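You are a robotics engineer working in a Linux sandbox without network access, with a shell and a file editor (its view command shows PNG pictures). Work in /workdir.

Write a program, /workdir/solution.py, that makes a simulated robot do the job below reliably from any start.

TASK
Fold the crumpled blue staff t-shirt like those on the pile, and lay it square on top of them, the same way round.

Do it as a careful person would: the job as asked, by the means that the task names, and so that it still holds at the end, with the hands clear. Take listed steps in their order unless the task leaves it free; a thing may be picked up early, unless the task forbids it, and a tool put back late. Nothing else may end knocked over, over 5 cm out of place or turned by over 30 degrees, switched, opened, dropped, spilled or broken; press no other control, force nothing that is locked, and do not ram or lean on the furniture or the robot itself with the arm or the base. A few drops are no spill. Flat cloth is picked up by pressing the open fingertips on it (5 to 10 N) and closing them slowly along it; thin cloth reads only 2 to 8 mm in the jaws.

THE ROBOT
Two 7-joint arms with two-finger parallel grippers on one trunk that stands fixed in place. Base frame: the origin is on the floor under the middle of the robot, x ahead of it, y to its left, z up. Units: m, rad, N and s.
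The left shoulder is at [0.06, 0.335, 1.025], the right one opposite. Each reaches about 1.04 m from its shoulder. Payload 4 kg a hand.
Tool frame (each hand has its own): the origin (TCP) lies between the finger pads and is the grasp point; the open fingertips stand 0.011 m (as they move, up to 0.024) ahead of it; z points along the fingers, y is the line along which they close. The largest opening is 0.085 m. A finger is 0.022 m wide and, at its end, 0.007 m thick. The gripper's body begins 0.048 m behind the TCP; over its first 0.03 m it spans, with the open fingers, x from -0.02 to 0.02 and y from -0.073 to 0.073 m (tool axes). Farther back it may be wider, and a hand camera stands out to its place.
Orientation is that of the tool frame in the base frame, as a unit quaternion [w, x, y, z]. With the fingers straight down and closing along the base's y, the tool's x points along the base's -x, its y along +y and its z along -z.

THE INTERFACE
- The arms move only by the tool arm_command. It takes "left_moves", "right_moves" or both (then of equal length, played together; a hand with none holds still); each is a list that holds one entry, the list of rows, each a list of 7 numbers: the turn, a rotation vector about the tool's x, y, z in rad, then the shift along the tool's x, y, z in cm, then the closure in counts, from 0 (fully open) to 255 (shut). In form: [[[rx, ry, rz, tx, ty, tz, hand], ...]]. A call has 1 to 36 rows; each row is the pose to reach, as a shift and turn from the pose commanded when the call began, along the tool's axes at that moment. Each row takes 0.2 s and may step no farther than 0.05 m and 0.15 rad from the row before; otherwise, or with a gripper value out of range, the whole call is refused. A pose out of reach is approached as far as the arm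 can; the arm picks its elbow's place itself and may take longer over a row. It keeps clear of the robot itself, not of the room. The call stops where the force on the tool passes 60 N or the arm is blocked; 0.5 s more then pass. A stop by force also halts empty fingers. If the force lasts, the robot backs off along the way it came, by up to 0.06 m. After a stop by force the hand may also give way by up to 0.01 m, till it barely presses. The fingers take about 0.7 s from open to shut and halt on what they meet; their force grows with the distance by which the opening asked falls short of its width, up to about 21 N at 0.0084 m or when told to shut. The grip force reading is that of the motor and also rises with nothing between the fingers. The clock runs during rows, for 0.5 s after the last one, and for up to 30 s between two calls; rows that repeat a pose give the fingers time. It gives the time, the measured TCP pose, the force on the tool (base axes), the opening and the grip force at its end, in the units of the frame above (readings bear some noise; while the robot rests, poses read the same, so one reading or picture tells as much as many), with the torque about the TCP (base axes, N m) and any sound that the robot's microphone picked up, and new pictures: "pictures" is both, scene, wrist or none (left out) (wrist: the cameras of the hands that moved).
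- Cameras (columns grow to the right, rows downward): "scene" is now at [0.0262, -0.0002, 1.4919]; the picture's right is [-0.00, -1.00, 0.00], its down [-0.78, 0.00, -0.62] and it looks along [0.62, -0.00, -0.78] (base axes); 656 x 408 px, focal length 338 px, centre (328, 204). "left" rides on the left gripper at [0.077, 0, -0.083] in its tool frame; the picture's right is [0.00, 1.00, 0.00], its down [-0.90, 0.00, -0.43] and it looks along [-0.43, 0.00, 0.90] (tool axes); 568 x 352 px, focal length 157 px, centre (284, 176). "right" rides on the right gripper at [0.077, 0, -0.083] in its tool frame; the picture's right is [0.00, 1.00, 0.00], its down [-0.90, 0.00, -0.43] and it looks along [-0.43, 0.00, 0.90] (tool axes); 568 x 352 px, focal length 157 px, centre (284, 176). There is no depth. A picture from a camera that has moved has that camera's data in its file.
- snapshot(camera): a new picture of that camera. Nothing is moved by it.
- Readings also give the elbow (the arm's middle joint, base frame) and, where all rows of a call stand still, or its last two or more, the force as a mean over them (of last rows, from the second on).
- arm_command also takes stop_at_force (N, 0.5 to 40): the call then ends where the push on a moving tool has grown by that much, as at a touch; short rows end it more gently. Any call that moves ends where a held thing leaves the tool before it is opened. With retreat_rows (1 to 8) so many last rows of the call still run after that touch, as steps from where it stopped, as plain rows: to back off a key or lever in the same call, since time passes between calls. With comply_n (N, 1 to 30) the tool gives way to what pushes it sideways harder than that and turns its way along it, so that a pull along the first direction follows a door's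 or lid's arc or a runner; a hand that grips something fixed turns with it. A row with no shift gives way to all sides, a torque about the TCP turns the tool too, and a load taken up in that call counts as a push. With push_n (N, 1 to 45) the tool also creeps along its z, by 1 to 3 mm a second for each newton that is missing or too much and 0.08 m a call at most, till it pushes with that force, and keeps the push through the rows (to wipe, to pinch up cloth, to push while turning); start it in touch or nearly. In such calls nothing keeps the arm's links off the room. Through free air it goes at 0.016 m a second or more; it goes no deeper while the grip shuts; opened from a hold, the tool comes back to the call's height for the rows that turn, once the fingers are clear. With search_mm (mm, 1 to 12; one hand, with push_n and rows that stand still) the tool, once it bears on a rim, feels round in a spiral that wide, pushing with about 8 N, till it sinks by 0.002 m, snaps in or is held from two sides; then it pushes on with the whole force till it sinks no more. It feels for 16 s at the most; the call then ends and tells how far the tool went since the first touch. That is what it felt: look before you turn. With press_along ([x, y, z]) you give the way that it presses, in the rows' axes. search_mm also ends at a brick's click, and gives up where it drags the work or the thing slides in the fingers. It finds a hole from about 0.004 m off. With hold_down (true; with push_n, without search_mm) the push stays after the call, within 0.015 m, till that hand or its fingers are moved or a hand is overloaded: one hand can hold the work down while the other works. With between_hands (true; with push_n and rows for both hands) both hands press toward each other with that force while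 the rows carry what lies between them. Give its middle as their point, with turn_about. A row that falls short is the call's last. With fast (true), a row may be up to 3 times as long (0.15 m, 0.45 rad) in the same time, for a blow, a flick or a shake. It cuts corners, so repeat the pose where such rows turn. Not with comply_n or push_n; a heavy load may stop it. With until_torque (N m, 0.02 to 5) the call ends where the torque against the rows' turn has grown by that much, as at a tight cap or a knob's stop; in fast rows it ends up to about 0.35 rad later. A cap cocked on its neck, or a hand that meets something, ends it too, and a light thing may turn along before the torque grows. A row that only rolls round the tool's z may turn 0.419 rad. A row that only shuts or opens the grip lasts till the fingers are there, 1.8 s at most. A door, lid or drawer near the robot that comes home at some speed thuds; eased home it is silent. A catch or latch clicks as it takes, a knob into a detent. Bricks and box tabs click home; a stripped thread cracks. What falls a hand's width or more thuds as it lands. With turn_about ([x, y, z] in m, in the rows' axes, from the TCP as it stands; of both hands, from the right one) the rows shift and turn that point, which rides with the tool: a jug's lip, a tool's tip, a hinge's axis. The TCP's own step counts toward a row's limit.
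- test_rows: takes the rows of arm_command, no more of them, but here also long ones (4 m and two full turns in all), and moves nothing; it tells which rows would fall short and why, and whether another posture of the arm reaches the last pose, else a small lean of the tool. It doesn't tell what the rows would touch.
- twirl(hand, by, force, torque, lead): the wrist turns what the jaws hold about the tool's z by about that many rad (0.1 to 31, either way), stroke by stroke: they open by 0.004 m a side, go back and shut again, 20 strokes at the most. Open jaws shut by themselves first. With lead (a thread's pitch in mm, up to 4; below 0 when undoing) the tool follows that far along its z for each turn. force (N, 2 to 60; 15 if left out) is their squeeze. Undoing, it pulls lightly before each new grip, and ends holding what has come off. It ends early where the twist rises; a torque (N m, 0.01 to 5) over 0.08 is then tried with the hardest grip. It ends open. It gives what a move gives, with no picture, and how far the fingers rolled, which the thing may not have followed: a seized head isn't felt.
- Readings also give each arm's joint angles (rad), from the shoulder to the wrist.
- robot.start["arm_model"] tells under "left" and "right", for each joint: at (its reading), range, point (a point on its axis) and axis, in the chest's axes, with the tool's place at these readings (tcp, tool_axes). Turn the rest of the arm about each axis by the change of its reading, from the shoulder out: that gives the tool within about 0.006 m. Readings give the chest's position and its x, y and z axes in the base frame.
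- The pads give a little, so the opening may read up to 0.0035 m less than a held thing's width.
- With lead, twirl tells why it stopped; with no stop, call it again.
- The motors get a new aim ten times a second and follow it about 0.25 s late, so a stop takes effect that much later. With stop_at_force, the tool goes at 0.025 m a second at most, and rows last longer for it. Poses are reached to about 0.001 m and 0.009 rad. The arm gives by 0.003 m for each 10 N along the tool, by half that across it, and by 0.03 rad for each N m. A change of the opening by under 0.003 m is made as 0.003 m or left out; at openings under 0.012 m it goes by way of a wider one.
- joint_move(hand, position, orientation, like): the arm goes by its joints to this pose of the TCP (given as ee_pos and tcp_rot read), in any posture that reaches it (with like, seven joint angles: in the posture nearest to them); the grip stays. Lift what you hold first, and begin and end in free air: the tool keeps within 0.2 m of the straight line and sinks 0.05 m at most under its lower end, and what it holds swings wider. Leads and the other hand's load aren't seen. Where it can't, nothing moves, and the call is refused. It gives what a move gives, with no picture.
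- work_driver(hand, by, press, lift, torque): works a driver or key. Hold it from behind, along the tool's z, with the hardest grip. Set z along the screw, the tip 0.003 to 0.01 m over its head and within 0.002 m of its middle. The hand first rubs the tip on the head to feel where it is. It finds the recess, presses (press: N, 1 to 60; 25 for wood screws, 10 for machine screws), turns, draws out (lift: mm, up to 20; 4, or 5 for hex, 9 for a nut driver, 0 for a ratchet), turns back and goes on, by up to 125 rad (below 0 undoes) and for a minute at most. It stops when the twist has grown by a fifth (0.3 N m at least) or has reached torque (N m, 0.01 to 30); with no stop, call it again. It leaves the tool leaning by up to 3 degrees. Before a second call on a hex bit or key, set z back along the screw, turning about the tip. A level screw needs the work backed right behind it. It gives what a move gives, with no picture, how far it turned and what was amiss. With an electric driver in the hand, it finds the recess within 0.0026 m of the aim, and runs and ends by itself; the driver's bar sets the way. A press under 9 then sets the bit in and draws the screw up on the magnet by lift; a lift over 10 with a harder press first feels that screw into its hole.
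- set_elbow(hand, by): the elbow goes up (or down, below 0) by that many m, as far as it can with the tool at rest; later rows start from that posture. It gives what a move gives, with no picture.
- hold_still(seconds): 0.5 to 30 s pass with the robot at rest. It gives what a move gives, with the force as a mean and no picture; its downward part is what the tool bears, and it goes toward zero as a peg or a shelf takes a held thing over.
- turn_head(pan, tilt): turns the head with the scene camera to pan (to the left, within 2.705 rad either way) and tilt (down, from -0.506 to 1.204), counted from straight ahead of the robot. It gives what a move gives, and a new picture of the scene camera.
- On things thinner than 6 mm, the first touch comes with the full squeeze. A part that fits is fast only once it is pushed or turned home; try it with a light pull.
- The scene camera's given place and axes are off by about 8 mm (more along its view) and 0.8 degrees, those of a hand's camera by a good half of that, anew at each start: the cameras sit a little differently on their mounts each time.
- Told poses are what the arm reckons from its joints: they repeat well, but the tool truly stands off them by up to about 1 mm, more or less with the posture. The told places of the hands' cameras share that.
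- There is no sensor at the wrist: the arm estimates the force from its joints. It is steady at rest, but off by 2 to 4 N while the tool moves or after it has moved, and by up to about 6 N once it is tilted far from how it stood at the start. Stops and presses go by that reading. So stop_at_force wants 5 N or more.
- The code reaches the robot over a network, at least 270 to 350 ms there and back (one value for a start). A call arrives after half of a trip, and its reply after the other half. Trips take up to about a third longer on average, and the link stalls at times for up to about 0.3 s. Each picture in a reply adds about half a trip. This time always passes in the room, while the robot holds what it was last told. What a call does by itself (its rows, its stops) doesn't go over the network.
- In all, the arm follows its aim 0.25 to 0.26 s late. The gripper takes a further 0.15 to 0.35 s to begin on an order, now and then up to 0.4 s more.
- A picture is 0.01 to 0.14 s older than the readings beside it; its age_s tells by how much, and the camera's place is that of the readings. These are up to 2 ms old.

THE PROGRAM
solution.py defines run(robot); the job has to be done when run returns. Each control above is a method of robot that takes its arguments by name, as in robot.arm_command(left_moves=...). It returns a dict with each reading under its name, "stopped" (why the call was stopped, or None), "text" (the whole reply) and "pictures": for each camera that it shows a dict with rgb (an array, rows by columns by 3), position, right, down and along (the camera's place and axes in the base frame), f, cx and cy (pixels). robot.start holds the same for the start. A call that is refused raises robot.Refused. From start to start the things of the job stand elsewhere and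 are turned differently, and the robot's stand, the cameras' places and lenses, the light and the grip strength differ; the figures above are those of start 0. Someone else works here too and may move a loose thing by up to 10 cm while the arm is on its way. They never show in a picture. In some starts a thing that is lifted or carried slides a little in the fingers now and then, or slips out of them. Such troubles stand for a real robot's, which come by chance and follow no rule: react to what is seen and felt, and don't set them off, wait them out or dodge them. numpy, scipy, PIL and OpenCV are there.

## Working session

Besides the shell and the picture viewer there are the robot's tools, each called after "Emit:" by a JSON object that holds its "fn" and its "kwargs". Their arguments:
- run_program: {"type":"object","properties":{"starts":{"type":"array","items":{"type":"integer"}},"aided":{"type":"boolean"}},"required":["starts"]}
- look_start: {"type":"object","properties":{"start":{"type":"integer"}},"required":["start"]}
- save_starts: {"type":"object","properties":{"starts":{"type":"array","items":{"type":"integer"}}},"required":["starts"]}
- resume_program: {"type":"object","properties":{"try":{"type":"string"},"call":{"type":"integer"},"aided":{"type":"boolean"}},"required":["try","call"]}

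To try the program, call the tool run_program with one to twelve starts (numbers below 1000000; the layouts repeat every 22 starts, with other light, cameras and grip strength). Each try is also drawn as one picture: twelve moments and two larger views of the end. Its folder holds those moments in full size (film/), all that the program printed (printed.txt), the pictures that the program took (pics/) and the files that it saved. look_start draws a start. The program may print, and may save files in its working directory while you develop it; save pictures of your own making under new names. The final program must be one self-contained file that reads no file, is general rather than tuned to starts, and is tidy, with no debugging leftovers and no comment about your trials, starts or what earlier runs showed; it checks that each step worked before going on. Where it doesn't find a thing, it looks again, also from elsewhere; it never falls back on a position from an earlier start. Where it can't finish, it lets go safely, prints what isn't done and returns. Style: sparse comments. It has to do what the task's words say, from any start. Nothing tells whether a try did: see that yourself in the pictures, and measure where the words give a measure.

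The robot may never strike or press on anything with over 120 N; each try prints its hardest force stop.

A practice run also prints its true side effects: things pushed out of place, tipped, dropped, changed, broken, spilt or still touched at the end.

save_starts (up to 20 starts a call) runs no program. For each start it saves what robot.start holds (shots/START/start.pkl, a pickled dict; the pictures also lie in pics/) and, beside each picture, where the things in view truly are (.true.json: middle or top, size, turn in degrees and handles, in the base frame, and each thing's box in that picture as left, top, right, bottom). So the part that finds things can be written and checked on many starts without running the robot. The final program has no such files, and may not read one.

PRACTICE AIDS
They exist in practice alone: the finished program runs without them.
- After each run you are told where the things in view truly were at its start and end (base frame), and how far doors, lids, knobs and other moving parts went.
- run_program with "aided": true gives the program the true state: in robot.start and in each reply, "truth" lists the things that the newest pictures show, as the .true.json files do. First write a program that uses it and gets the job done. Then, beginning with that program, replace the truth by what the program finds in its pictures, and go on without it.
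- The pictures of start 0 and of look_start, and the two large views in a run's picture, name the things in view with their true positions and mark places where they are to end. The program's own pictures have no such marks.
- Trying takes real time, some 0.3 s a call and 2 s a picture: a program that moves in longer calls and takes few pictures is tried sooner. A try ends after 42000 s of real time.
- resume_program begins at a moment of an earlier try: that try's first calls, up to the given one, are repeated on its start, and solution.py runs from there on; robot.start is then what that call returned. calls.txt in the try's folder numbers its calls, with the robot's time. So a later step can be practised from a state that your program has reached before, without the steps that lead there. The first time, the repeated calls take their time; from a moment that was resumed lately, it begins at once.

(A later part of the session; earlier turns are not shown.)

```bash
cd /workdir; sed -n 421,1000p src/p4_job.py; cat src/dev_tail.py src/extra.py
```

```text
    def measure_fold(self):
        """The print of the cross-folded shirt; notes how far below it the fold lies."""
        mark, cloth = self.mark(self.table + 0.01, self.expected)
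        depth = np.arange(0.05, 0.25, 0.001)
        inside = sample(cloth, mark.at(np.stack(np.meshgrid(-depth, np.linspace(-0.1, 0.1, 9)), -1))) > 0.5
        self.fold_drop = depth[0] + 0.001 * np.median(inside.cumprod(1).sum(1))
        if abs(PRINT_DROP + self.fold_drop - (LENGTH - CROSS_FOLD)) > 0.03:
            raise Mishap("the cross fold is out of place")
        return mark

    def turn_collar_away(self):
        """Lifts the shirt by its left side, which smooths the right one, and lays it as the pile lies."""
        mark = self.measure_fold()
        if mark.angle < 0:
            return
        self.take_side(mark, RIGHT_FOLD, self.table, "left")
        goal, z = Pose((self.near_edge + 0.065 + self.line()[1], 0.33), 0), self.table
        self.lift(goal, -0.47, z + 0.55, {"right": np.array([0.3, 0.3])})
        self.lay(goal, [(-0.47, z + 0.52), (-0.055, z + 0.06), (0, z + 0.02)], {"right": (0.3, 0)})
        self.expected = goal.at([-0.02, -0.11])

    def over_pile(self, across):
        """The line above the pile on which the hands end, for a shirt that is to lie in its middle."""
        return Pose(self.pile.at([np.mean(FROM_FOLD) - (PRINT_DROP + self.fold_drop) / 2, across]), self.pile.angle + PI)

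    def lay_on_pile(self):
        """Lifts the shirt by its right fold line and lays it on the pile, with the right side under it."""
        self.take_side(self.measure_fold(), -RIGHT_FOLD, self.table, "right")
        goal, z = self.over_pile(GATHER - RIGHT_FOLD - OVERSHOOT), self.pile_top
        self.lift(goal, -0.48, z + 0.48, {"left": np.array([DUCK, -0.3])})
        self.covered = True
        self.lay(goal, [(-0.47, z + 0.45), (-0.055, z + 0.06), (0, z + 0.022)], {"left": (DUCK, -0.3)})
        self.expected = self.pile.at([-PILE_PRINT_DROP, -OVERSHOOT])

    def fold_left_side(self):
        """Tucks the left side under, and draws the shirt to the pile's middle in doing so."""
        mark, z = self.mark(self.pile_top + 0.015, self.expected)[0], self.pile_top
        across = min(LEFT_FOLD, FOLDED[1] / 2 - 0.03 - self.pile.local(mark.origin)[1])
        self.take_side(mark, across, z, "right")
        goal = self.over_pile(across - GATHER)
        self.lift(goal, 0.215, z + 0.245, {"left": np.array([DUCK, -0.3])})
        self.lay(goal, [(0.215, z + 0.23), (0.165, z + 0.16), (0.05, z + 0.06), (0, z + 0.026)], {"left": (DUCK, 0)})

    def return_pile(self):
        for _ in range(3):
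            if self.home is None or abs(self.pile.local(self.home.origin)[1]) < 0.012:
                return
            if self.covered:
                before = self.mark(self.pile_top + 0.025, self.pile.at([-PILE_PRINT_DROP, 0]))[0]
            self.slide_pile(self.home)
            if self.covered:
                after = self.mark(self.pile_top + 0.025, self.home.at([-PILE_PRINT_DROP, 0]))[0]
                self.pile = Pose(after.at(before.local(self.pile.origin)), self.pile.angle + after.angle - before.angle)
            else:
                self.find_pile()

    def recover(self):
        """Puts down what is still held, clear of the pile."""
        keep = next((h for h in HANDS if self.holds(h)), None)
        self.move({h: [dict(grip=60), dict(z=max(self.at[h][2], self.pile_top + 0.1)), dict(xy=PARK[h], z=1.05, lean=(0, 0))]
                   for h in HANDS if h != keep})
        if keep:
            self.drag_out(keep)
        self.look()

    def fold(self):
        self.fold_across(self.spread())
        for step in (self.fetch_pile, self.turn_collar_away, self.lay_on_pile, self.fold_left_side, self.return_pile):
            self.insist(step)


def run(robot):
    job = Job(robot)
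    try:
        job.survey()
        job.look()
        job.fold()
    except Mishap as why:
        print("Not done:", why)


# ================= DEV
import time as _time, pickle as _pickle
np.set_printoptions(suppress=True, precision=3, linewidth=220)
_T0 = _time.time()
DEV_PICS = True
def _truth(self, piles=False):
    s = ''
    for t in self.read.get('truth', []):
        if 'staff' in t['name']:
            s += '\n      ' + ' '.join(f'{k}={v}'.replace(' ', '') for k, v in t.items() if k not in ('name', 'box', 'centre'))
        elif piles and 'folded' in t['name']:
            s += f"\n      pile {t['centre']} {t['yaw']}"
    return s
_move = Rig.move
def _logged(self, ways, pictures='none', **o):
    import sys
    name = sys._getframe(1).f_code.co_name
    if name == 'carry': name = sys._getframe(2).f_code.co_name
    if DEV_PICS and pictures == 'none' and name in ('stretch',): pictures = 'scene'
    why = _move(self, ways, pictures, **o)
    s = f"[{name}] t={self.read['clock']:.1f} real={_time.time() - _T0:.0f} {(why or '')[:90]}"
    for h in ways:
        p = self.measured(h)[0]
        s += f" | {h[0]} {p} e={1000 * np.linalg.norm(p - self.at[h][:3]):.0f}/{1000 * np.linalg.norm(turn_between(self.turn_of(h, self.at[h]), self.measured(h)[1])):.0f} F={np.round(self.read[h + '_force'], 0)} g={1000 * self.gap(h):.1f}"
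    txt = self.read.get('text', '')
    if 'short' in txt[:400] or 'sound' in txt or 'thud' in txt: s += '\n      TEXT ' + ' '.join(l for l in txt.split('\n') if any(w in l for w in ('short', 'sound', 'thud')))[:300]
    print(s + (_truth(self, True) if name in ('look',) else ''), flush=True)
    return why
Rig.move = _logged
def _wrap(name):
    f = getattr(Job, name)
    def g(self, *a, **k):
        r = f(self, *a, **k)
        show = lambda v: (v.origin, round(np.degrees(v.angle), 1)) if isinstance(v, Pose) else show(v[0]) if isinstance(v, tuple) and isinstance(v[0], Pose) else v
        print('  ==', name, show(r), {'find_pile': lambda: show(self.pile), 'measure_fold': lambda: self.fold_drop,
              'survey': lambda: (self.table, self.print_z, self.near_edge, self.left_edge)}.get(name, lambda: '')(), flush=True)
        return r
    setattr(Job, name, g)
for _n in ('survey', 'find_pile', 'mark', 'measure_fold', 'lying_flat', 'cross_spots', 'side_spots', 'corner_spots', 'differs', 'spread', 'sweep_flap'):
    _wrap(_n)
_look = Watcher.look
def _look2(self, *a):
    _look(self, *a)
    keep = {k: v for k, v in self.__dict__.items() if k in ('mounts', 'table', 'print_z', 'pile_top', 'near_edge', 'left_edge', 'pile', 'home', 'covered', 'expected', 'fold_drop', 'tried', 'swept', 'at', 'aim')}
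    keep = {k: (('pose', v.origin, v.angle) if isinstance(v, Pose) else v) for k, v in keep.items()}
    _pickle.dump(keep, open(f"state_{self.read['clock']:.1f}.pkl", 'wb'))
Watcher.look = _look2
def restore(robot, blob):
    job = Job(robot)
    for k, v in _pickle.loads(blob).items():
        if k in ('at', 'aim'): continue
        setattr(job, k, Pose(*v[1:]) if isinstance(v, tuple) and len(v) == 3 and isinstance(v[0], str) else v)
    return job

_init = Rig.__init__
def _init2(self, robot):
    _init(self, robot)
    class R:
        def __getattr__(r, k): return getattr(robot, k)
        def arm_command(r, **k):
            rep = robot.arm_command(**k)
            txt = ' '.join(l for l in rep.get('text', '').split('\n') if not any(l.startswith(w) for w in ('left_', 'right_', 'clock', 'chest', 'head', 'truth')))
            if not rep['stopped'] and any(w in txt for w in ('short', 'reach', 'clear', 'itself')): print('      SAID', txt[:420], flush=True)
            self.text = rep.get('text', '')
            return rep
    self.robot = R()
Rig.__init__ = _init2
def closeups(job):
    c = job.pile.origin
    job.move({'right': [dict(xy=PARK['right'], z=1.05, lean=(0, 0))], 'left': [dict(xy=c + [0, 0.4], z=0.95, yaw=0.5 * PI, lean=(0, -0.6), grip=0)]})
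    job.move({'left': [dict(z=0.8, lean=(0, -1.3))]}, 'wrist')
_fold = Job.fold
def _fold2(self):
    _fold(self); closeups(self)
Job.fold = _fold2

_run = run
def run(robot):
    global FIRST_RUN, OUTER
    if not (abs(robot.start['left_ee_pos'][0] - 0.4334) < 0.001 and abs(robot.start['left_ee_pos'][1] - 0.1536) < 0.001):
        FIRST_RUN, OUTER = 0.52, -1
    print('variant', FIRST_RUN, OUTER)
    _run(robot)
```

```bash
cd /workdir; ls runs | tail -12; cat src/replay.py src/t_mock.py dev/lg.py
```

```text
018_start7
018_start8
018_start9
019_start1
019_start6
020_start0
020_start3
021_start0
021_start5
022_start0
023_start0
023_start5
"""replay.py run:pic,pic ... : what the spreading step decides on saved pictures"""
import sys,glob,os,pickle; sys.path.insert(0,'/workdir/dev')
from vis import load, Image
src=''.join(open(f'/workdir/src/{f}.py').read() for f in ('p0_head','p1_view','p2_shapes','p3_rig','p4_job'))
exec(src)
np.set_printoptions(suppress=True,precision=3,linewidth=200)
def job_of(run):
    j=Job.__new__(Job)
    fs=sorted(glob.glob(run+'/**/state_*.pkl',recursive=True),key=lambda f:float(f.split('state_')[-1][:-4]))
    if fs:
        for k,v in pickle.load(open(fs[0],'rb')).items():
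            setattr(j,k,Pose(*v[1:]) if isinstance(v,tuple) and len(v)==3 and isinstance(v[0],str) else v)
    else:
        s=int(run.split('start')[-1]); j.mounts=pickle.load(open('/workdir/src/cal.pkl','rb'))[s][1]
        j.table,j.print_z,j.pile_top,j.near_edge,j.left_edge=0.74,0.775,0.779,0.48,0.508; j.pile=Pose((0.71,-0.504),0.02)
    j.tried=[]; return j
if __name__=='__main__':
    ims=[]
    for a in sys.argv[1:]:
        r,ps=a.split(':'); run=glob.glob(f'/workdir/runs/{r}*')[0]; j=job_of(run)
        for p in ps.split(','):
            j.see(load(f'{run}/pics/{int(p):03d}_scene.png')); m=j.shirt(); pose=fit_shirt(m); e=Edge(m); model=rim(SHIRT); ok=e.matches(model,pose,0.016)
            side=j.side_spots(pose,m) if area(m)>0.2 else None
            try: hold=side or j.corner_spots(m)
            except Mishap: hold=({},{})
            flat=j.lying_flat(pose,m)
            if flat and j.cross_spots(flat): hold=j.cross_spots(flat); pose=flat; ok=e.matches(model,pose,0.016)
            txt=f"{r} {p} fit={ok.mean():.2f} A={area(m):.2f} w={1e4*area(j.white&m):.0f} {'FLAT' if flat else ''} {'side' if side else 'corner'}"
            print(txt,pose.origin,round(np.degrees(pose.angle)),hold[0])
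            im=j.top.clip(0,255).astype(np.uint8); C=lambda q:tuple(np.round(cells(q)).astype(int).tolist())
            for q,k in zip(pose.at(model[0]),ok): cv2.circle(im,C(q),0,(0,255,0) if k else (255,0,0),-1)
            for h,q in hold[0].items(): cv2.circle(im,C(q),4,(255,255,0) if h=='left' else (255,0,255),2)
            im=np.ascontiguousarray(im[65:400,230:660][::-1,::-1]); cv2.putText(im,txt,(3,12),0,0.42,(255,255,0),1); ims.append(im)
    while len(ims)%4: ims.append(ims[0]*0)
    Image.fromarray(np.vstack([np.hstack(ims[i:i+4]) for i in range(0,len(ims),4)])).save('/workdir/pics/t.png')
"""Dry run on saved pictures: checks the code paths and the rows' limits."""
import sys,pickle,os; sys.path.insert(0,'/workdir/dev'); sys.path.insert(0,'/workdir')
from vis import load
from mock import Mock
import numpy as np
os.makedirs('/tmp/mock',exist_ok=True); os.chdir('/tmp/mock')
import solution as S
S.DEV_PICS=False
s=int(sys.argv[1]); R='/workdir/runs/'
class M(Mock):
    def __init__(m,i):
        super().__init__(i); m.w=0; m.scene=load(f'{R}018_start{i}/pics/006_scene.png'); m.next=[R+f+'.png' for f in ('017_start3/pics/014_scene','flat')]; m.r['stopped']=None; m.r.pop('truth')
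    def arm_command(m,**k):
        r=super().arm_command(**k); r['stopped']=None; r['pictures']={'scene':m.scene}
        if k.get('pictures')=='wrist':
            r['pictures']={h:load(f'{R}018_start{s}/pics/00{2+m.w%2}_{h}.png') for h in ('left','right')}; m.w+=1
        return r
    def turn_head(m,**k): return dict(m.r,pictures={'scene':load(f'{R}018_start{s}/pics/001_scene.png')})
m=M(s); job=S.Job(m); job.home,job.covered=None,False
job.survey(); job.tried=[]
if len(sys.argv)>2:
    job.spread_once()
    for f in ('017_start3/pics/014_scene','017_start0/pics/014_scene','006_start0/pics/013_scene','007_start0/pics/027_scene'):
        print('#########',f); m.scene=load(R+f+'.png'); job.see(m.scene); job.tried=[]; job.spread_once()
    S.TWO_LAYERS=0.001
    job.fold_across(S.Pose([0.73,0.42],np.pi/2)); job.fold_drop=0.135
    job.slide_pile(S.Pose((0.71,-0.19),0.02)); job.pile=S.Pose([0.71,-0.19],0.02); job.swept=False; job.sweep_flap(S.Pose([0.75,0.42],np.pi/2),(S.MAP[...,0]<0.94)); print(job.mark(0.773,np.array([0.66,-0.5]))[0].origin)
    job.measure_fold=lambda:S.Pose([0.69,0.11],np.pi/2); job.turn_collar_away()
    job.measure_fold=lambda:S.Pose([0.63,0.22],0.02); job.lay_on_pile()
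    job.mark=lambda z,n:(S.Pose([0.665,-0.22],0.02),0); job.fold_left_side(); job.slide_pile(S.Pose((0.71,-0.5),0))
else:
    job.corner_spots(job.shirt())
import sys,glob,re
for f in sorted(glob.glob(f'/workdir/runs/{sys.argv[1]}*/printed.txt')):
    print('#',f)
    for l in open(f):
        l=re.sub(r'np\.float64\(([-\d.e]+)\)',lambda m:f'{float(m.group(1)):.3f}',l.rstrip()).replace('array','').replace('  ',' ')
        l=re.sub(r' corners=\S+','',l); l=re.sub(r' real=\d+','',l); l=l.replace('stopped in row','stop').replace('the force on the tool changed by as much as','F')
        if 'differs False' in l or l.startswith(' File') or '~~' in l: continue
        if len(sys.argv)>2 and not re.search(sys.argv[2],l): continue
        print(l[:200])
```

```bash
cd /workdir; python3 dev/lg.py 023_start0 | cut -c1-260 | head -150
```

```text
# /workdir/runs/023_start0/printed.txt
variant 0.565 0.25
[survey] t=4.0 | l [0.639 0.16 1.04 ] e=1/3 F=[-1. 2. -0.] g=85.2 | r [ 0.66 -0.42 1.04] e=0/3 F=[-0. 3. 1.] g=85.2
[survey] t=10.4 | l [0.64 0.16 1.04] e=0/6 F=[ 2. 1. -0.] g=85.2 | r [ 0.66 -0.42 1.04] e=0/3 F=[-1. 0. 2.] g=85.2
[survey] t=14.2 | l [0.48 0.62 1.05] e=1/3 F=[-1. 3. -0.] g=85.2 | r [ 0.421 -0.68  1.05 ] e=1/5 F=[-1. 1. 1.] g=85.2
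[feel_table] t=18.7 | l [0.67 0.37 0.781] e=0/3 F=[1. 1. 0.] g=0.0
[feel_table] t=21.3 stop 9 (left hand): F was asked; the c | l [0.67 0.37 0.748] e=0/3 F=[1. 2. 2.] g=0.0
 == find_pile None (([ 0.706, -0.5 ]), 1.200)
 == survey None (0.741, 0.771, 0.483, 0.505)
[look] t=24.5 | l [0.479 0.62 1.05 ] e=1/5 F=[ 1. 2. -0.] g=0.0 | r [ 0.421 -0.68  1.05 ] e=1/2 F=[-1. 1. 1.] g=85.2
   top_z=0.801 own_corners=[[0.542,-0.045,0.742],[0.545,-0.078,0.742],[0.507,0.159,0.742],[0.59,0.282,0.747]] lies_open=0.27 neck=[0.721,0.218,0.745]
   pile [0.71, -0.504, 0.769] -89.0
 == find_pile None (([ 0.71 , -0.503]), 1.200)
 == lying_flat None
 == corner_spots ({'left': ([0.589, 0.258]), 'right': ([ 0.563, -0.067])}, {'left': 1.491, 'right': -1.651})
[grab] t=29.4 | l [0.589 0.258 0.84 ] e=0/3 F=[-0. 2. -1.] g=42.4 | r [ 0.565 -0.068 0.84 ] e=2/3 F=[-2. -0. 1.] g=42.0
[grab] t=32.4 | l [0.589 0.258 0.752] e=2/8 F=[0. 1. 4.] g=51.2 | r [ 0.566 -0.068 0.753] e=4/11 F=[-1. 0. 8.] g=42.8
[grab] t=38.5 | l [0.59 0.258 0.754] e=0/10 F=[2. 1. 6.] g=7.2 | r [ 0.564 -0.066 0.756] e=0/10 F=[-0. -0. 6.] g=5.6
[lift] t=43.4 | l [0.39 0.242 1.417] e=4/6 F=[2. 4. 1.] g=3.6 | r [ 0.389 -0.094 1.417] e=5/6 F=[-2. 2. -0.] g=4.4
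[stretch] t=47.3 stop 15 (left hand): F was asked; the | l [0.392 0.304 1.421] e=0/5 F=[ 1. -0. -0.] g=3.6 | r [ 0.392 -0.155 1.421] e=0/6 F=[-1. 3. -1.] g=4.4
[lay] t=53.1 | l [1.02 0.308 0.803] e=7/13 F=[-1. 0. 2.] g=3.6 | r [ 1.018 -0.157 0.801] e=5/6 F=[0. 3. 0.] g=4.0
[lay] t=54.4 | l [1.047 0.304 0.78 ] e=2/3 F=[2. 1. 2.] g=3.2 | r [ 1.049 -0.155 0.783] e=3/9 F=[-1. 1. 1.] g=4.0
[look] t=61.0 | l [0.476 0.617 1.047] e=5/10 F=[1. 2. 1.] g=41.2 | r [ 0.417 -0.677 1.051] e=4/9 F=[-1. 2. 1.] g=42.0
   top_z=0.78 own_corners=[[1.037,-0.071,0.759],[0.696,-0.252,0.763],[0.458,0.117,0.717],[1.096,0.336,0.763]] lies_open=0.86 neck=[0.746,0.333,0.742]
 == find_pile None (([ 0.71 , -0.503]), 1.200)
 == lying_flat None
 == side_spots ({'left': ([0.604, 0.228]), 'right': ([ 0.689, -0.167])}, {'left': 1.783, 'right': -1.358})
[grab] t=65.5 | l [0.608 0.228 0.842] e=4/9 F=[2. 1. 1.] g=48.4 | r [ 0.691 -0.17  0.837] e=5/10 F=[-1. -0. 0.] g=50.8
[grab] t=67.4 | l [0.605 0.227 0.75 ] e=2/9 F=[-0. 1. 0.] g=48.4 | r [ 0.689 -0.167 0.75 ] e=1/12 F=[-2. 1. 1.] g=50.8
[grab] t=74.4 | l [0.606 0.227 0.75 ] e=0/13 F=[-1. 2. 8.] g=6.0 | r [ 0.692 -0.166 0.751] e=0/18 F=[-2. 2. 8.] g=4.4
[lift] t=78.5 | l [0.371 0.201 1.331] e=8/11 F=[ 1. 1. -0.] g=3.6 | r [ 0.411 -0.205 1.33 ] e=10/8 F=[-1. 1. 1.] g=4.0
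[stretch] t=81.1 stop 7 (right hand): F was asked; the | l [0.373 0.223 1.337] e=0/12 F=[ 1. -2. -1.] g=3.6 | r [ 0.416 -0.23  1.338] e=0/14 F=[-2. 4. 2.] g=4.0
[lay] t=86.2 | l [0.843 0.27 0.801] e=4/6 F=[ 0. -3. 0.] g=3.6 | r [ 0.89 -0.188 0.804] e=7/11 F=[-1. 5. 2.] g=4.0
[lay] t=87.4 | l [0.873 0.271 0.766] e=2/7 F=[ 2. -1. 1.] g=3.6 | r [ 0.916 -0.182 0.765] e=2/12 F=[-2. 5. 2.] g=4.0
[look] t=93.6 | l [0.477 0.621 1.053] e=4/10 F=[ 0. 3. -2.] g=41.6 | r [ 0.413 -0.678 1.049] e=8/16 F=[-2. 1. 0.] g=42.0
   top_z=0.778 own_corners=[[0.476,-0.31,0.741],[0.817,-0.246,0.762],[0.748,0.162,0.751],[0.469,0.185,0.641]] lies_open=0.76 neck=[0.73,0.321,0.742]
 == find_pile None (([ 0.71 , -0.503]), 1.100)
 == lying_flat None
 == side_spots ({'left': ([0.506, 0.216]), 'right': ([ 0.514, -0.291])}, {'left': 1.587, 'right': -1.554})
[grab] t=97.3 | l [0.509 0.217 0.837] e=5/12 F=[-0. 3. 0.] g=50.4 | r [ 0.515 -0.292 0.838] e=2/7 F=[-3. 0. 1.] g=50.8
[grab] t=99.2 | l [0.506 0.216 0.749] e=0/5 F=[-0. 1. 1.] g=50.4 | r [ 0.513 -0.292 0.749] e=1/11 F=[-1. -0. 1.] g=50.8
[grab] t=106.4 | l [0.508 0.216 0.75 ] e=0/9 F=[0. 3. 8.] g=5.6 | r [ 0.515 -0.292 0.75 ] e=0/3 F=[-0. 0. 8.] g=4.0
[lift] t=110.6 | l [0.406 0.337 1.378] e=6/6 F=[ 1. 4. -2.] g=3.2 | r [ 0.381 -0.179 1.38 ] e=4/11 F=[-2. 1. 0.] g=3.6
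[stretch] t=113.6 stop 8 (left hand): F was asked; the c | l [0.411 0.37 1.382] e=0/5 F=[ 1. -1. -1.] g=3.2 | r [ 0.376 -0.219 1.382] e=0/6 F=[-1. 5. 0.] g=3.6
[lay] t=119.1 | l [0.926 0.342 0.801] e=4/4 F=[ 1. -1. -0.] g=3.2 | r [ 0.891 -0.248 0.8 ] e=2/3 F=[-1. 3. 1.] g=3.6
[lay] t=120.4 | l [0.957 0.338 0.767] e=1/4 F=[ 1. -1. 1.] g=3.2 | r [ 0.921 -0.251 0.765] e=3/7 F=[-2. 4. 1.] g=3.6
[look] t=125.5 | l [0.479 0.619 1.051] e=2/6 F=[ 2. 2. -0.] g=42.4 | r [ 0.418 -0.68  1.052] e=2/5 F=[-0. 1. 1.] g=41.6
   top_z=0.768 own_corners=[[0.918,-0.26,0.747],[0.515,-0.243,0.743],[0.462,0.293,0.693],[0.864,0.292,0.751]] lies_open=0.87 neck=[0.774,0.413,0.742]
 == find_pile None (([ 0.71 , -0.503]), 1.200)
 == lying_flat None
 == side_spots ({'left': ([0.528, 0.314]), 'right': ([ 0.543, -0.219])}, {'left': 1.599, 'right': -1.542})
[grab] t=129.2 | l [0.528 0.315 0.84 ] e=1/6 F=[-0. 3. 0.] g=49.2 | r [ 0.544 -0.22  0.838] e=3/9 F=[-0. 1. 1.] g=50.4
[grab] t=131.1 | l [0.528 0.315 0.749] e=1/5 F=[ 1. 3. -0.] g=49.2 | r [ 0.543 -0.22  0.75 ] e=1/9 F=[-1. 1. 1.] g=50.4
[grab] t=134.5 | l [0.529 0.315 0.75 ] e=0/11 F=[1. 2. 6.] g=3.6 | r [ 0.545 -0.22  0.75 ] e=0/7 F=[0. 1. 8.] g=4.4
[lift] t=138.6 | l [0.414 0.357 1.378] e=5/9 F=[ 0. 3. -0.] g=3.6 | r [ 0.372 -0.181 1.378] e=5/5 F=[ 0. 2. -0.] g=4.0
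[stretch] t=140.8 stop 6 (left hand): F was asked; the c | l [0.417 0.377 1.383] e=0/12 F=[ 1. 1. -1.] g=3.6 | r [ 0.37 -0.202 1.382] e=0/8 F=[ 1. 4. -1.] g=4.0
[lay] t=146.2 | l [0.932 0.337 0.798] e=4/5 F=[-1. 0. 1.] g=3.6 | r [ 0.885 -0.243 0.8 ] e=3/6 F=[-3. 2. 2.] g=4.0
[lay] t=147.6 | l [0.962 0.334 0.766] e=2/3 F=[ 1. 2. -0.] g=3.6 | r [ 0.915 -0.244 0.765] e=2/9 F=[-0. 2. 1.] g=4.0
[look] t=154.1 | l [0.48 0.619 1.053] e=3/6 F=[ 1. 2. -1.] g=41.6 | r [ 0.42 -0.68  1.054] e=4/10 F=[-2. 2. 0.] g=42.0
   top_z=0.77 own_corners=[[0.495,-0.243,0.742],[0.913,-0.256,0.749],[0.895,0.309,0.751],[0.464,0.296,0.67]] lies_open=0.89 neck=[0.764,0.413,0.742]
 == find_pile None (([ 0.71 , -0.503]), 1.200)
 == lying_flat (([0.76 , 0.422]), 87.200)
 == cross_spots ({'left': ([0.933, 0.063]), 'right': ([0.545, 0.082])}, {'left': 3.092, 'right': -3.191})
 == sweep_flap False
 == spread (([0.76 , 0.422]), 87.200)
 == cross_spots ({'left': ([0.933, 0.063]), 'right': ([0.545, 0.082])}, {'left': 3.092, 'right': -3.191})
[grab] t=163.4 | l [0.934 0.067 0.838] e=4/6 F=[1. 4. 1.] g=50.4 | r [0.547 0.081 0.836] e=5/8 F=[0. 0. 0.] g=50.8
[grab] t=166.0 | l [0.932 0.064 0.755] e=1/6 F=[2. 3. 3.] g=50.4 | r [0.545 0.082 0.75 ] e=1/6 F=[-1. 1. -1.] g=46.8
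[grab] t=173.3 | l [0.937 0.062 0.755] e=0/10 F=[-1. 3. 9.] g=7.6 | r [0.544 0.085 0.75 ] e=0/8 F=[-1. 1. 9.] g=4.0
[lift] t=177.7 | l [0.903 0.484 1.119] e=7/5 F=[-0. 3. 1.] g=3.6 | r [0.503 0.485 1.116] e=10/8 F=[ 2. 1. -2.] g=3.6
[stretch] t=180.5 stop 4 (left hand): F was asked; the c | l [0.919 0.485 1.126] e=0/10 F=[-5. 4. 1.] g=3.6 | r [0.495 0.483 1.126] e=0/6 F=[5. 1. 2.] g=3.6
[lay] t=184.4 | l [0.917 0.082 0.789] e=4/8 F=[-3. 3. 1.] g=3.6 | r [0.492 0.086 0.792] e=4/8 F=[2. 0. 0.] g=3.6
[lay] t=185.7 | l [0.914 0.035 0.763] e=2/6 F=[-2. 3. 2.] g=3.6 | r [0.494 0.036 0.762] e=1/8 F=[3. 2. 1.] g=3.6
[look] t=192.4 | l [0.48 0.623 1.046] e=5/7 F=[ 0. 1. -0.] g=41.6 | r [ 0.423 -0.679 1.051] e=3/8 F=[-2. 2. -0.] g=41.6
   top_z=0.78 own_corners=[[0.487,0.322,0.742],[0.907,0.296,0.742],[0.969,0.23,0.759],[0.474,0.226,0.649]] lies_open=0.48 neck=[0.735,0.345,0.742]
   pile [0.71, -0.504, 0.769] -89.0
 == find_pile None (([ 0.71 , -0.503]), 1.200)
[slide_pile] t=196.2 | r [ 0.714 -0.7  0.859] e=2/11 F=[-1. 1. 1.] g=85.2
[slide_pile] t=198.2 | r [ 0.713 -0.701 0.765] e=2/11 F=[-2. -0. 1.] g=85.2
[slide_pile] t=199.6 | r [ 0.713 -0.701 0.74 ] e=1/4 F=[-0. 1. 4.] g=85.2
[slide_pile] t=204.8 | r [ 0.71 -0.345 0.738] e=4/8 F=[-1. 2. 1.] g=85.2
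[look] t=209.4 | l [0.479 0.621 1.05 ] e=2/7 F=[-1. 3. 2.] g=41.6 | r [ 0.423 -0.679 1.053] e=4/9 F=[-0. 1. 2.] g=85.2
   top_z=0.78 own_corners=[[0.487,0.322,0.742],[0.907,0.296,0.742],[0.969,0.23,0.759],[0.474,0.226,0.649]] lies_open=0.48 neck=[0.735,0.345,0.742]
 == find_pile None (([ 0.702, -0.188]), 4.200)
[mark] t=213.1 | l [0.647 0.156 1.033] e=2/4 F=[-0. 2. 2.] g=85.2
 == mark (([0.711, 0.123]), 87.800)
 == measure_fold (([0.711, 0.123]), 87.800) 0.129
[grab] t=218.3 | r [0.568 0.03 0.838] e=5/12 F=[-1. 1. 1.] g=58.4 | l [0.583 0.281 0.84 ] e=2/8 F=[-0. 3. 1.] g=58.4
[grab] t=220.9 | r [0.572 0.031 0.749] e=1/9 F=[-1. 2. 1.] g=58.4 | l [0.583 0.281 0.75 ] e=2/8 F=[-0. 3. 2.] g=58.4
[grab] t=228.8 | r [0.573 0.034 0.752] e=0/9 F=[-0. 1. 11.] g=8.4 | l [0.586 0.28 0.753] e=0/9 F=[-0. 1. 9.] g=8.0
[lift] t=233.7 | l [ 0.792 -0.139 1.288] e=7/2 F=[-1. 3. 2.] g=6.8 | r [ 0.544 -0.141 1.283] e=8/7 F=[ 1. 1. -2.] g=7.2
[lay] t=237.6 | l [0.801 0.274 0.8 ] e=4/11 F=[-3. 3. 0.] g=6.8 | r [0.54 0.273 0.801] e=5/6 F=[ 0. 0. -0.] g=7.2
[lay] t=239.0 | l [0.798 0.331 0.761] e=1/12 F=[-2. 1. 2.] g=6.8 | r [0.544 0.331 0.762] e=2/11 F=[-0. -0. 4.] g=7.6
[look] t=246.3 | l [0.482 0.621 1.052] e=3/5 F=[-1. 1. -0.] g=41.6 | r [ 0.426 -0.678 1.054] e=7/9 F=[1. 0. 1.] g=41.6
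   top_z=0.796 own_corners=[[0.834,0.28,0.742],[0.825,-0.01,0.754],[0.729,-0.123,0.795],[0.739,0.203,0.742]] lies_open=0.43 neck=[0.865,0.21,0.742]
[mark] t=249.6 | l [0.594 0.219 1.028] e=2/10 F=[-0. 4. 1.] g=85.2
 == mark (([0.645, 0.225]), 0.600)
 == measure_fold (([0.645, 0.225]), 0.600) 0.131
[grab] t=255.4 | l [0.546 0.09 0.84 ] e=2/6 F=[0. 4. 0.] g=58.0 | r [0.792 0.09 0.835] e=8/10 F=[-1. -1. 1.] g=57.6
[grab] t=258.1 | l [0.545 0.091 0.753] e=3/6 F=[1. 3. 3.] g=58.0 | r [0.797 0.092 0.754] e=1/5 F=[-0. -1. 2.] g=57.6
[grab] t=261.7 | l [0.549 0.086 0.756] e=0/3 F=[0. 2. 9.] g=6.4 | r [0.799 0.094 0.756] e=0/5 F=[-2. -0. 10.] g=6.0
[lift] t=265.2 | l [0.529 0.139 1.254] e=5/7 F=[6. 3. 0.] g=6.0 | r [0.788 0.158 1.251] e=8/17 F=[-2. -1. -0.] g=5.6
[lay] t=269.6 | l [ 0.56 -0.283 0.837] e=4/7 F=[1. 3. 2.] g=6.0 | r [ 0.818 -0.264 0.836] e=4/11 F=[-2. 2. 0.] g=5.6
[lay] t=271.1 | l [ 0.565 -0.34  0.803] e=1/9 F=[2. 5. 4.] g=6.0 | r [ 0.82 -0.321 0.803] e=2/9 F=[-2. 3. 3.] g=6.0
   SAID left hand out of reach, approached as far as the arm can: row 4 (row 4: the arm would meet the other arm; short by 0.029 m and 0.0 rad) left joints allow a turn about the tool's z of: [4.363, 
[look] t=282.6 | l [0.482 0.619 1.054] e=5/7 F=[-1. 3. 2.] g=42.0 | r [ 0.417 -0.681 1.046] e=5/7 F=[-1. 1. 2.] g=42.0
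   top_z=0.811 own_corners=[[0.832,0.007,0.742],[0.836,-0.249,0.788],[0.729,-0.154,0.78],[0.729,0.107,0.743]] lies_open=0.39 neck=[0.879,-0.222,0.781]
[mark] t=286.9 | r [ 0.602 -0.225 1.078] e=4/10 F=[-1. 2. 0.] g=85.2
 == mark (([ 0.662, -0.22 ]), 1.900)
[grab] t=291.9 | l [ 0.557 -0.078 0.876] e=5/7 F=[1. 2. 1.] g=56.8 | r [ 0.809 -0.072 0.88 ] e=2/8 F=[-0. -0. 0.] g=60.4
[grab] t=294.8 | l [ 0.557 -0.082 0.793] e=1/8 F=[2. 4. 1.] g=56.8 | r [ 0.81 -0.071 0.791] e=3/8 F=[-2. 1. 0.] g=57.2
[grab] t=300.9 | l [ 0.56 -0.085 0.794] e=0/8 F=[ 2. 3. 10.] g=4.8 | r [ 0.811 -0.075 0.793] e=0/13 F=[-2. -2. 10.] g=6.4
   SAID left hand out of reach, approached as far as the arm can: row 10 (row 10: the arm would meet the other arm; short by 0.005 m and 0.0 rad) left joints allow a turn about the tool's z of: [4.363
[lift] t=306.9 | l [ 0.559 -0.292 1.011] e=15/15 F=[3. 3. 1.] g=4.4 | r [ 0.816 -0.277 1.013] e=13/7 F=[-3. 2. 1.] g=4.8
[lay] t=309.8 | l [ 0.55 -0.132 0.84 ] e=1/13 F=[1. 2. 2.] g=4.4 | r [ 0.806 -0.113 0.84 ] e=1/7 F=[-2. 0. 0.] g=4.8
[lay] t=311.2 | l [ 0.546 -0.082 0.807] e=1/6 F=[2. 2. 2.] g=4.4 | r [ 0.803 -0.064 0.806] e=1/3 F=[-3. -0. 0.] g=4.8
[look] t=317.1 | l [0.477 0.619 1.056] e=6/3 F=[0. 2. 0.] g=41.6 | r [ 0.418 -0.679 1.048] e=3/9 F=[-0. -0. 1.] g=42.0
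   top_z=0.818 own_corners=[[0.822,-0.137,0.781],[0.834,-0.219,0.788],[0.73,-0.154,0.78],[0.743,-0.223,0.793]] lies_open=0.3 neck=[0.873,-0.188,0.781]
[mark] t=321.6 | r [ 0.6  -0.192 1.088] e=4/5 F=[-0. -0. 1.] g=85.2
 == mark (([ 0.657, -0.192]), 6.600)
[slide_pile] t=325.6 | r [0.69 0.005 0.859] e=1/4 F=[-3. 1. 0.] g=85.2
[slide_pile] t=328.2 | r [0.691 0.006 0.766] e=2/7 F=[-1. 2. -0.] g=85.2
[slide_pile] t=329.8 | r [0.69 0.005 0.744] e=2/6 F=[1. 1. 4.] g=85.2
[slide_pile] t=334.5 | r [ 0.708 -0.352 0.75 ] e=8/10 F=[-2. 7. 12.] g=87.6
[look] t=339.1 | l [0.48 0.62 1.05] e=0/6 F=[0. 3. 0.] g=41.6 | r [ 0.418 -0.681 1.04 ] e=11/6 F=[-1. -0. 1.] g=85.2
   top_z=0.818 own_corners=[[0.834,-0.455,0.781],[0.842,-0.537,0.788],[0.741,-0.467,0.78],[0.751,-0.537,0.793]] lies_open=0.3 neck=[0.883,-0.508,0.781]
   pile [0.711, -0.501, 0.769] -89.0
[mark] t=343.7 | r [ 0.606 -0.506 1.087] e=3/9 F=[-1. 1. 1.] g=85.2
 == mark (([ 0.668, -0.501]), 3.800)
[closeups] t=348.9 | r [ 0.421 -0.678 1.049] e=2/7 F=[-1. 1. 1.] g=85.2 | l [ 0.716 -0.096 0.946] e=7/12 F=[3. 3. 1.] g=85.2
[closeups] t=351.7 | l [ 0.711 -0.1  0.798] e=2/11 F=[2. 4. 2.] g=85.2
```

```bash
cd /workdir; ls runs/023_start0 runs/023_start0/pics | grep -v json | tr '\n' ' '; cd src; python3 replay.py 023_start0:8,20,32,42,52 021_start5:20 023_start5:20,32 2>&1 | tail -20
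```

```text
runs/023_start0: calls.txt film film.png pics printed.txt solution.py state_125.5.pkl state_154.1.pkl state_192.4.pkl state_209.4.pkl state_24.5.pkl state_246.3.pkl state_282.6.pkl state_317.1.pkl state_339.1.pkl state_61.0.pkl state_93.6.pkl  runs/023_start0/pics: 000_left.png 000_right.png 000_scene.png 001_scene.png 002_left.png 002_right.png 003_left.png 003_right.png 005_scene.png 009_scene.png 010_scene.png 020_scene.png 021_scene.png 026_scene.png 030_scene.png 031_scene.png 036_scene.png 040_scene.png 041_scene.png 046_scene.png 049_scene.png 050_scene.png 055_scene.png 058_scene.png 059_scene.png 063_scene.png 064_left.png 065_scene.png 072_scene.png 073_left.png 074_scene.png 081_scene.png 082_scene.png 083_right.png 084_scene.png 091_scene.png 092_right.png 093_scene.png 097_scene.png 098_right.png 100_left.png Traceback (most recent call last):
  File "/workdir/src/replay.py", line 22, in <module>
    j.see(load(f'{run}/pics/{int(p):03d}_scene.png')); m=j.shirt(); pose=fit_shirt(m); e=Edge(m); model=rim(SHIRT); ok=e.matches(model,pose,0.016)
          ~~~~^^^^^^^^^^^^^^^^^^^^^^^^^^^^^^^^^^^^^^
  File "/workdir/dev/vis.py", line 4, in load
    d=json.load(open(p.replace('.png','.json')))
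                ~~~~^^^^^^^^^^^^^^^^^^^^^^^^^^^
FileNotFoundError: [Errno 2] No such file or directory: '/workdir/runs/023_start0/pics/008_scene.json'
```

```bash
cd /workdir; ls runs/023_start5/pics | grep scene.png | tr '\n' ' '; cd src; python3 replay.py 023_start0:9,20,30,40,49 021_start5:20 023_start5:20,30 2>&1 | tail -20
```

```text
000_scene.png 001_scene.png 005_scene.png 009_scene.png 010_scene.png 020_scene.png 021_scene.png 026_scene.png 030_scene.png 033_scene.png 034_scene.png 039_scene.png 042_scene.png 043_scene.png 048_scene.png 050_scene.png 058_scene.png 060_scene.png 067_scene.png 068_scene.png 070_scene.png 080_scene.png 082_scene.png 086_scene.png 087_scene.png 023_start0 9 fit=0.17 A=0.09 w=0  corner [0.686 0.304] 106 {'left': array([0.589, 0.258]), 'right': array([ 0.563, -0.067])}
023_start0 20 fit=0.64 A=0.30 w=0  side [0.74  0.352] 108 {'left': array([0.604, 0.228]), 'right': array([ 0.689, -0.167])}
023_start0 30 fit=0.44 A=0.28 w=62  side [0.757 0.333] 88 {'left': array([0.506, 0.216]), 'right': array([ 0.514, -0.291])}
023_start0 40 fit=0.66 A=0.31 w=0  side [0.786 0.426] 87 {'left': array([0.528, 0.314]), 'right': array([ 0.543, -0.219])}
023_start0 49 fit=0.76 A=0.32 w=89 FLAT side [0.76  0.422] 87 {'left': array([0.933, 0.063]), 'right': array([0.545, 0.082])}
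021_start5 20 fit=0.62 A=0.29 w=0  side [0.711 0.328] 103 {'left': array([0.538, 0.205]), 'right': array([ 0.622, -0.245])}
023_start5 20 fit=0.57 A=0.29 w=0  side [0.705 0.343] 107 {'left': array([0.54 , 0.211]), 'right': array([ 0.661, -0.263])}
023_start5 30 fit=0.64 A=0.30 w=60 FLAT side [0.756 0.41 ] 88 {'left': array([0.936, 0.054]), 'right': array([0.548, 0.065])}
```

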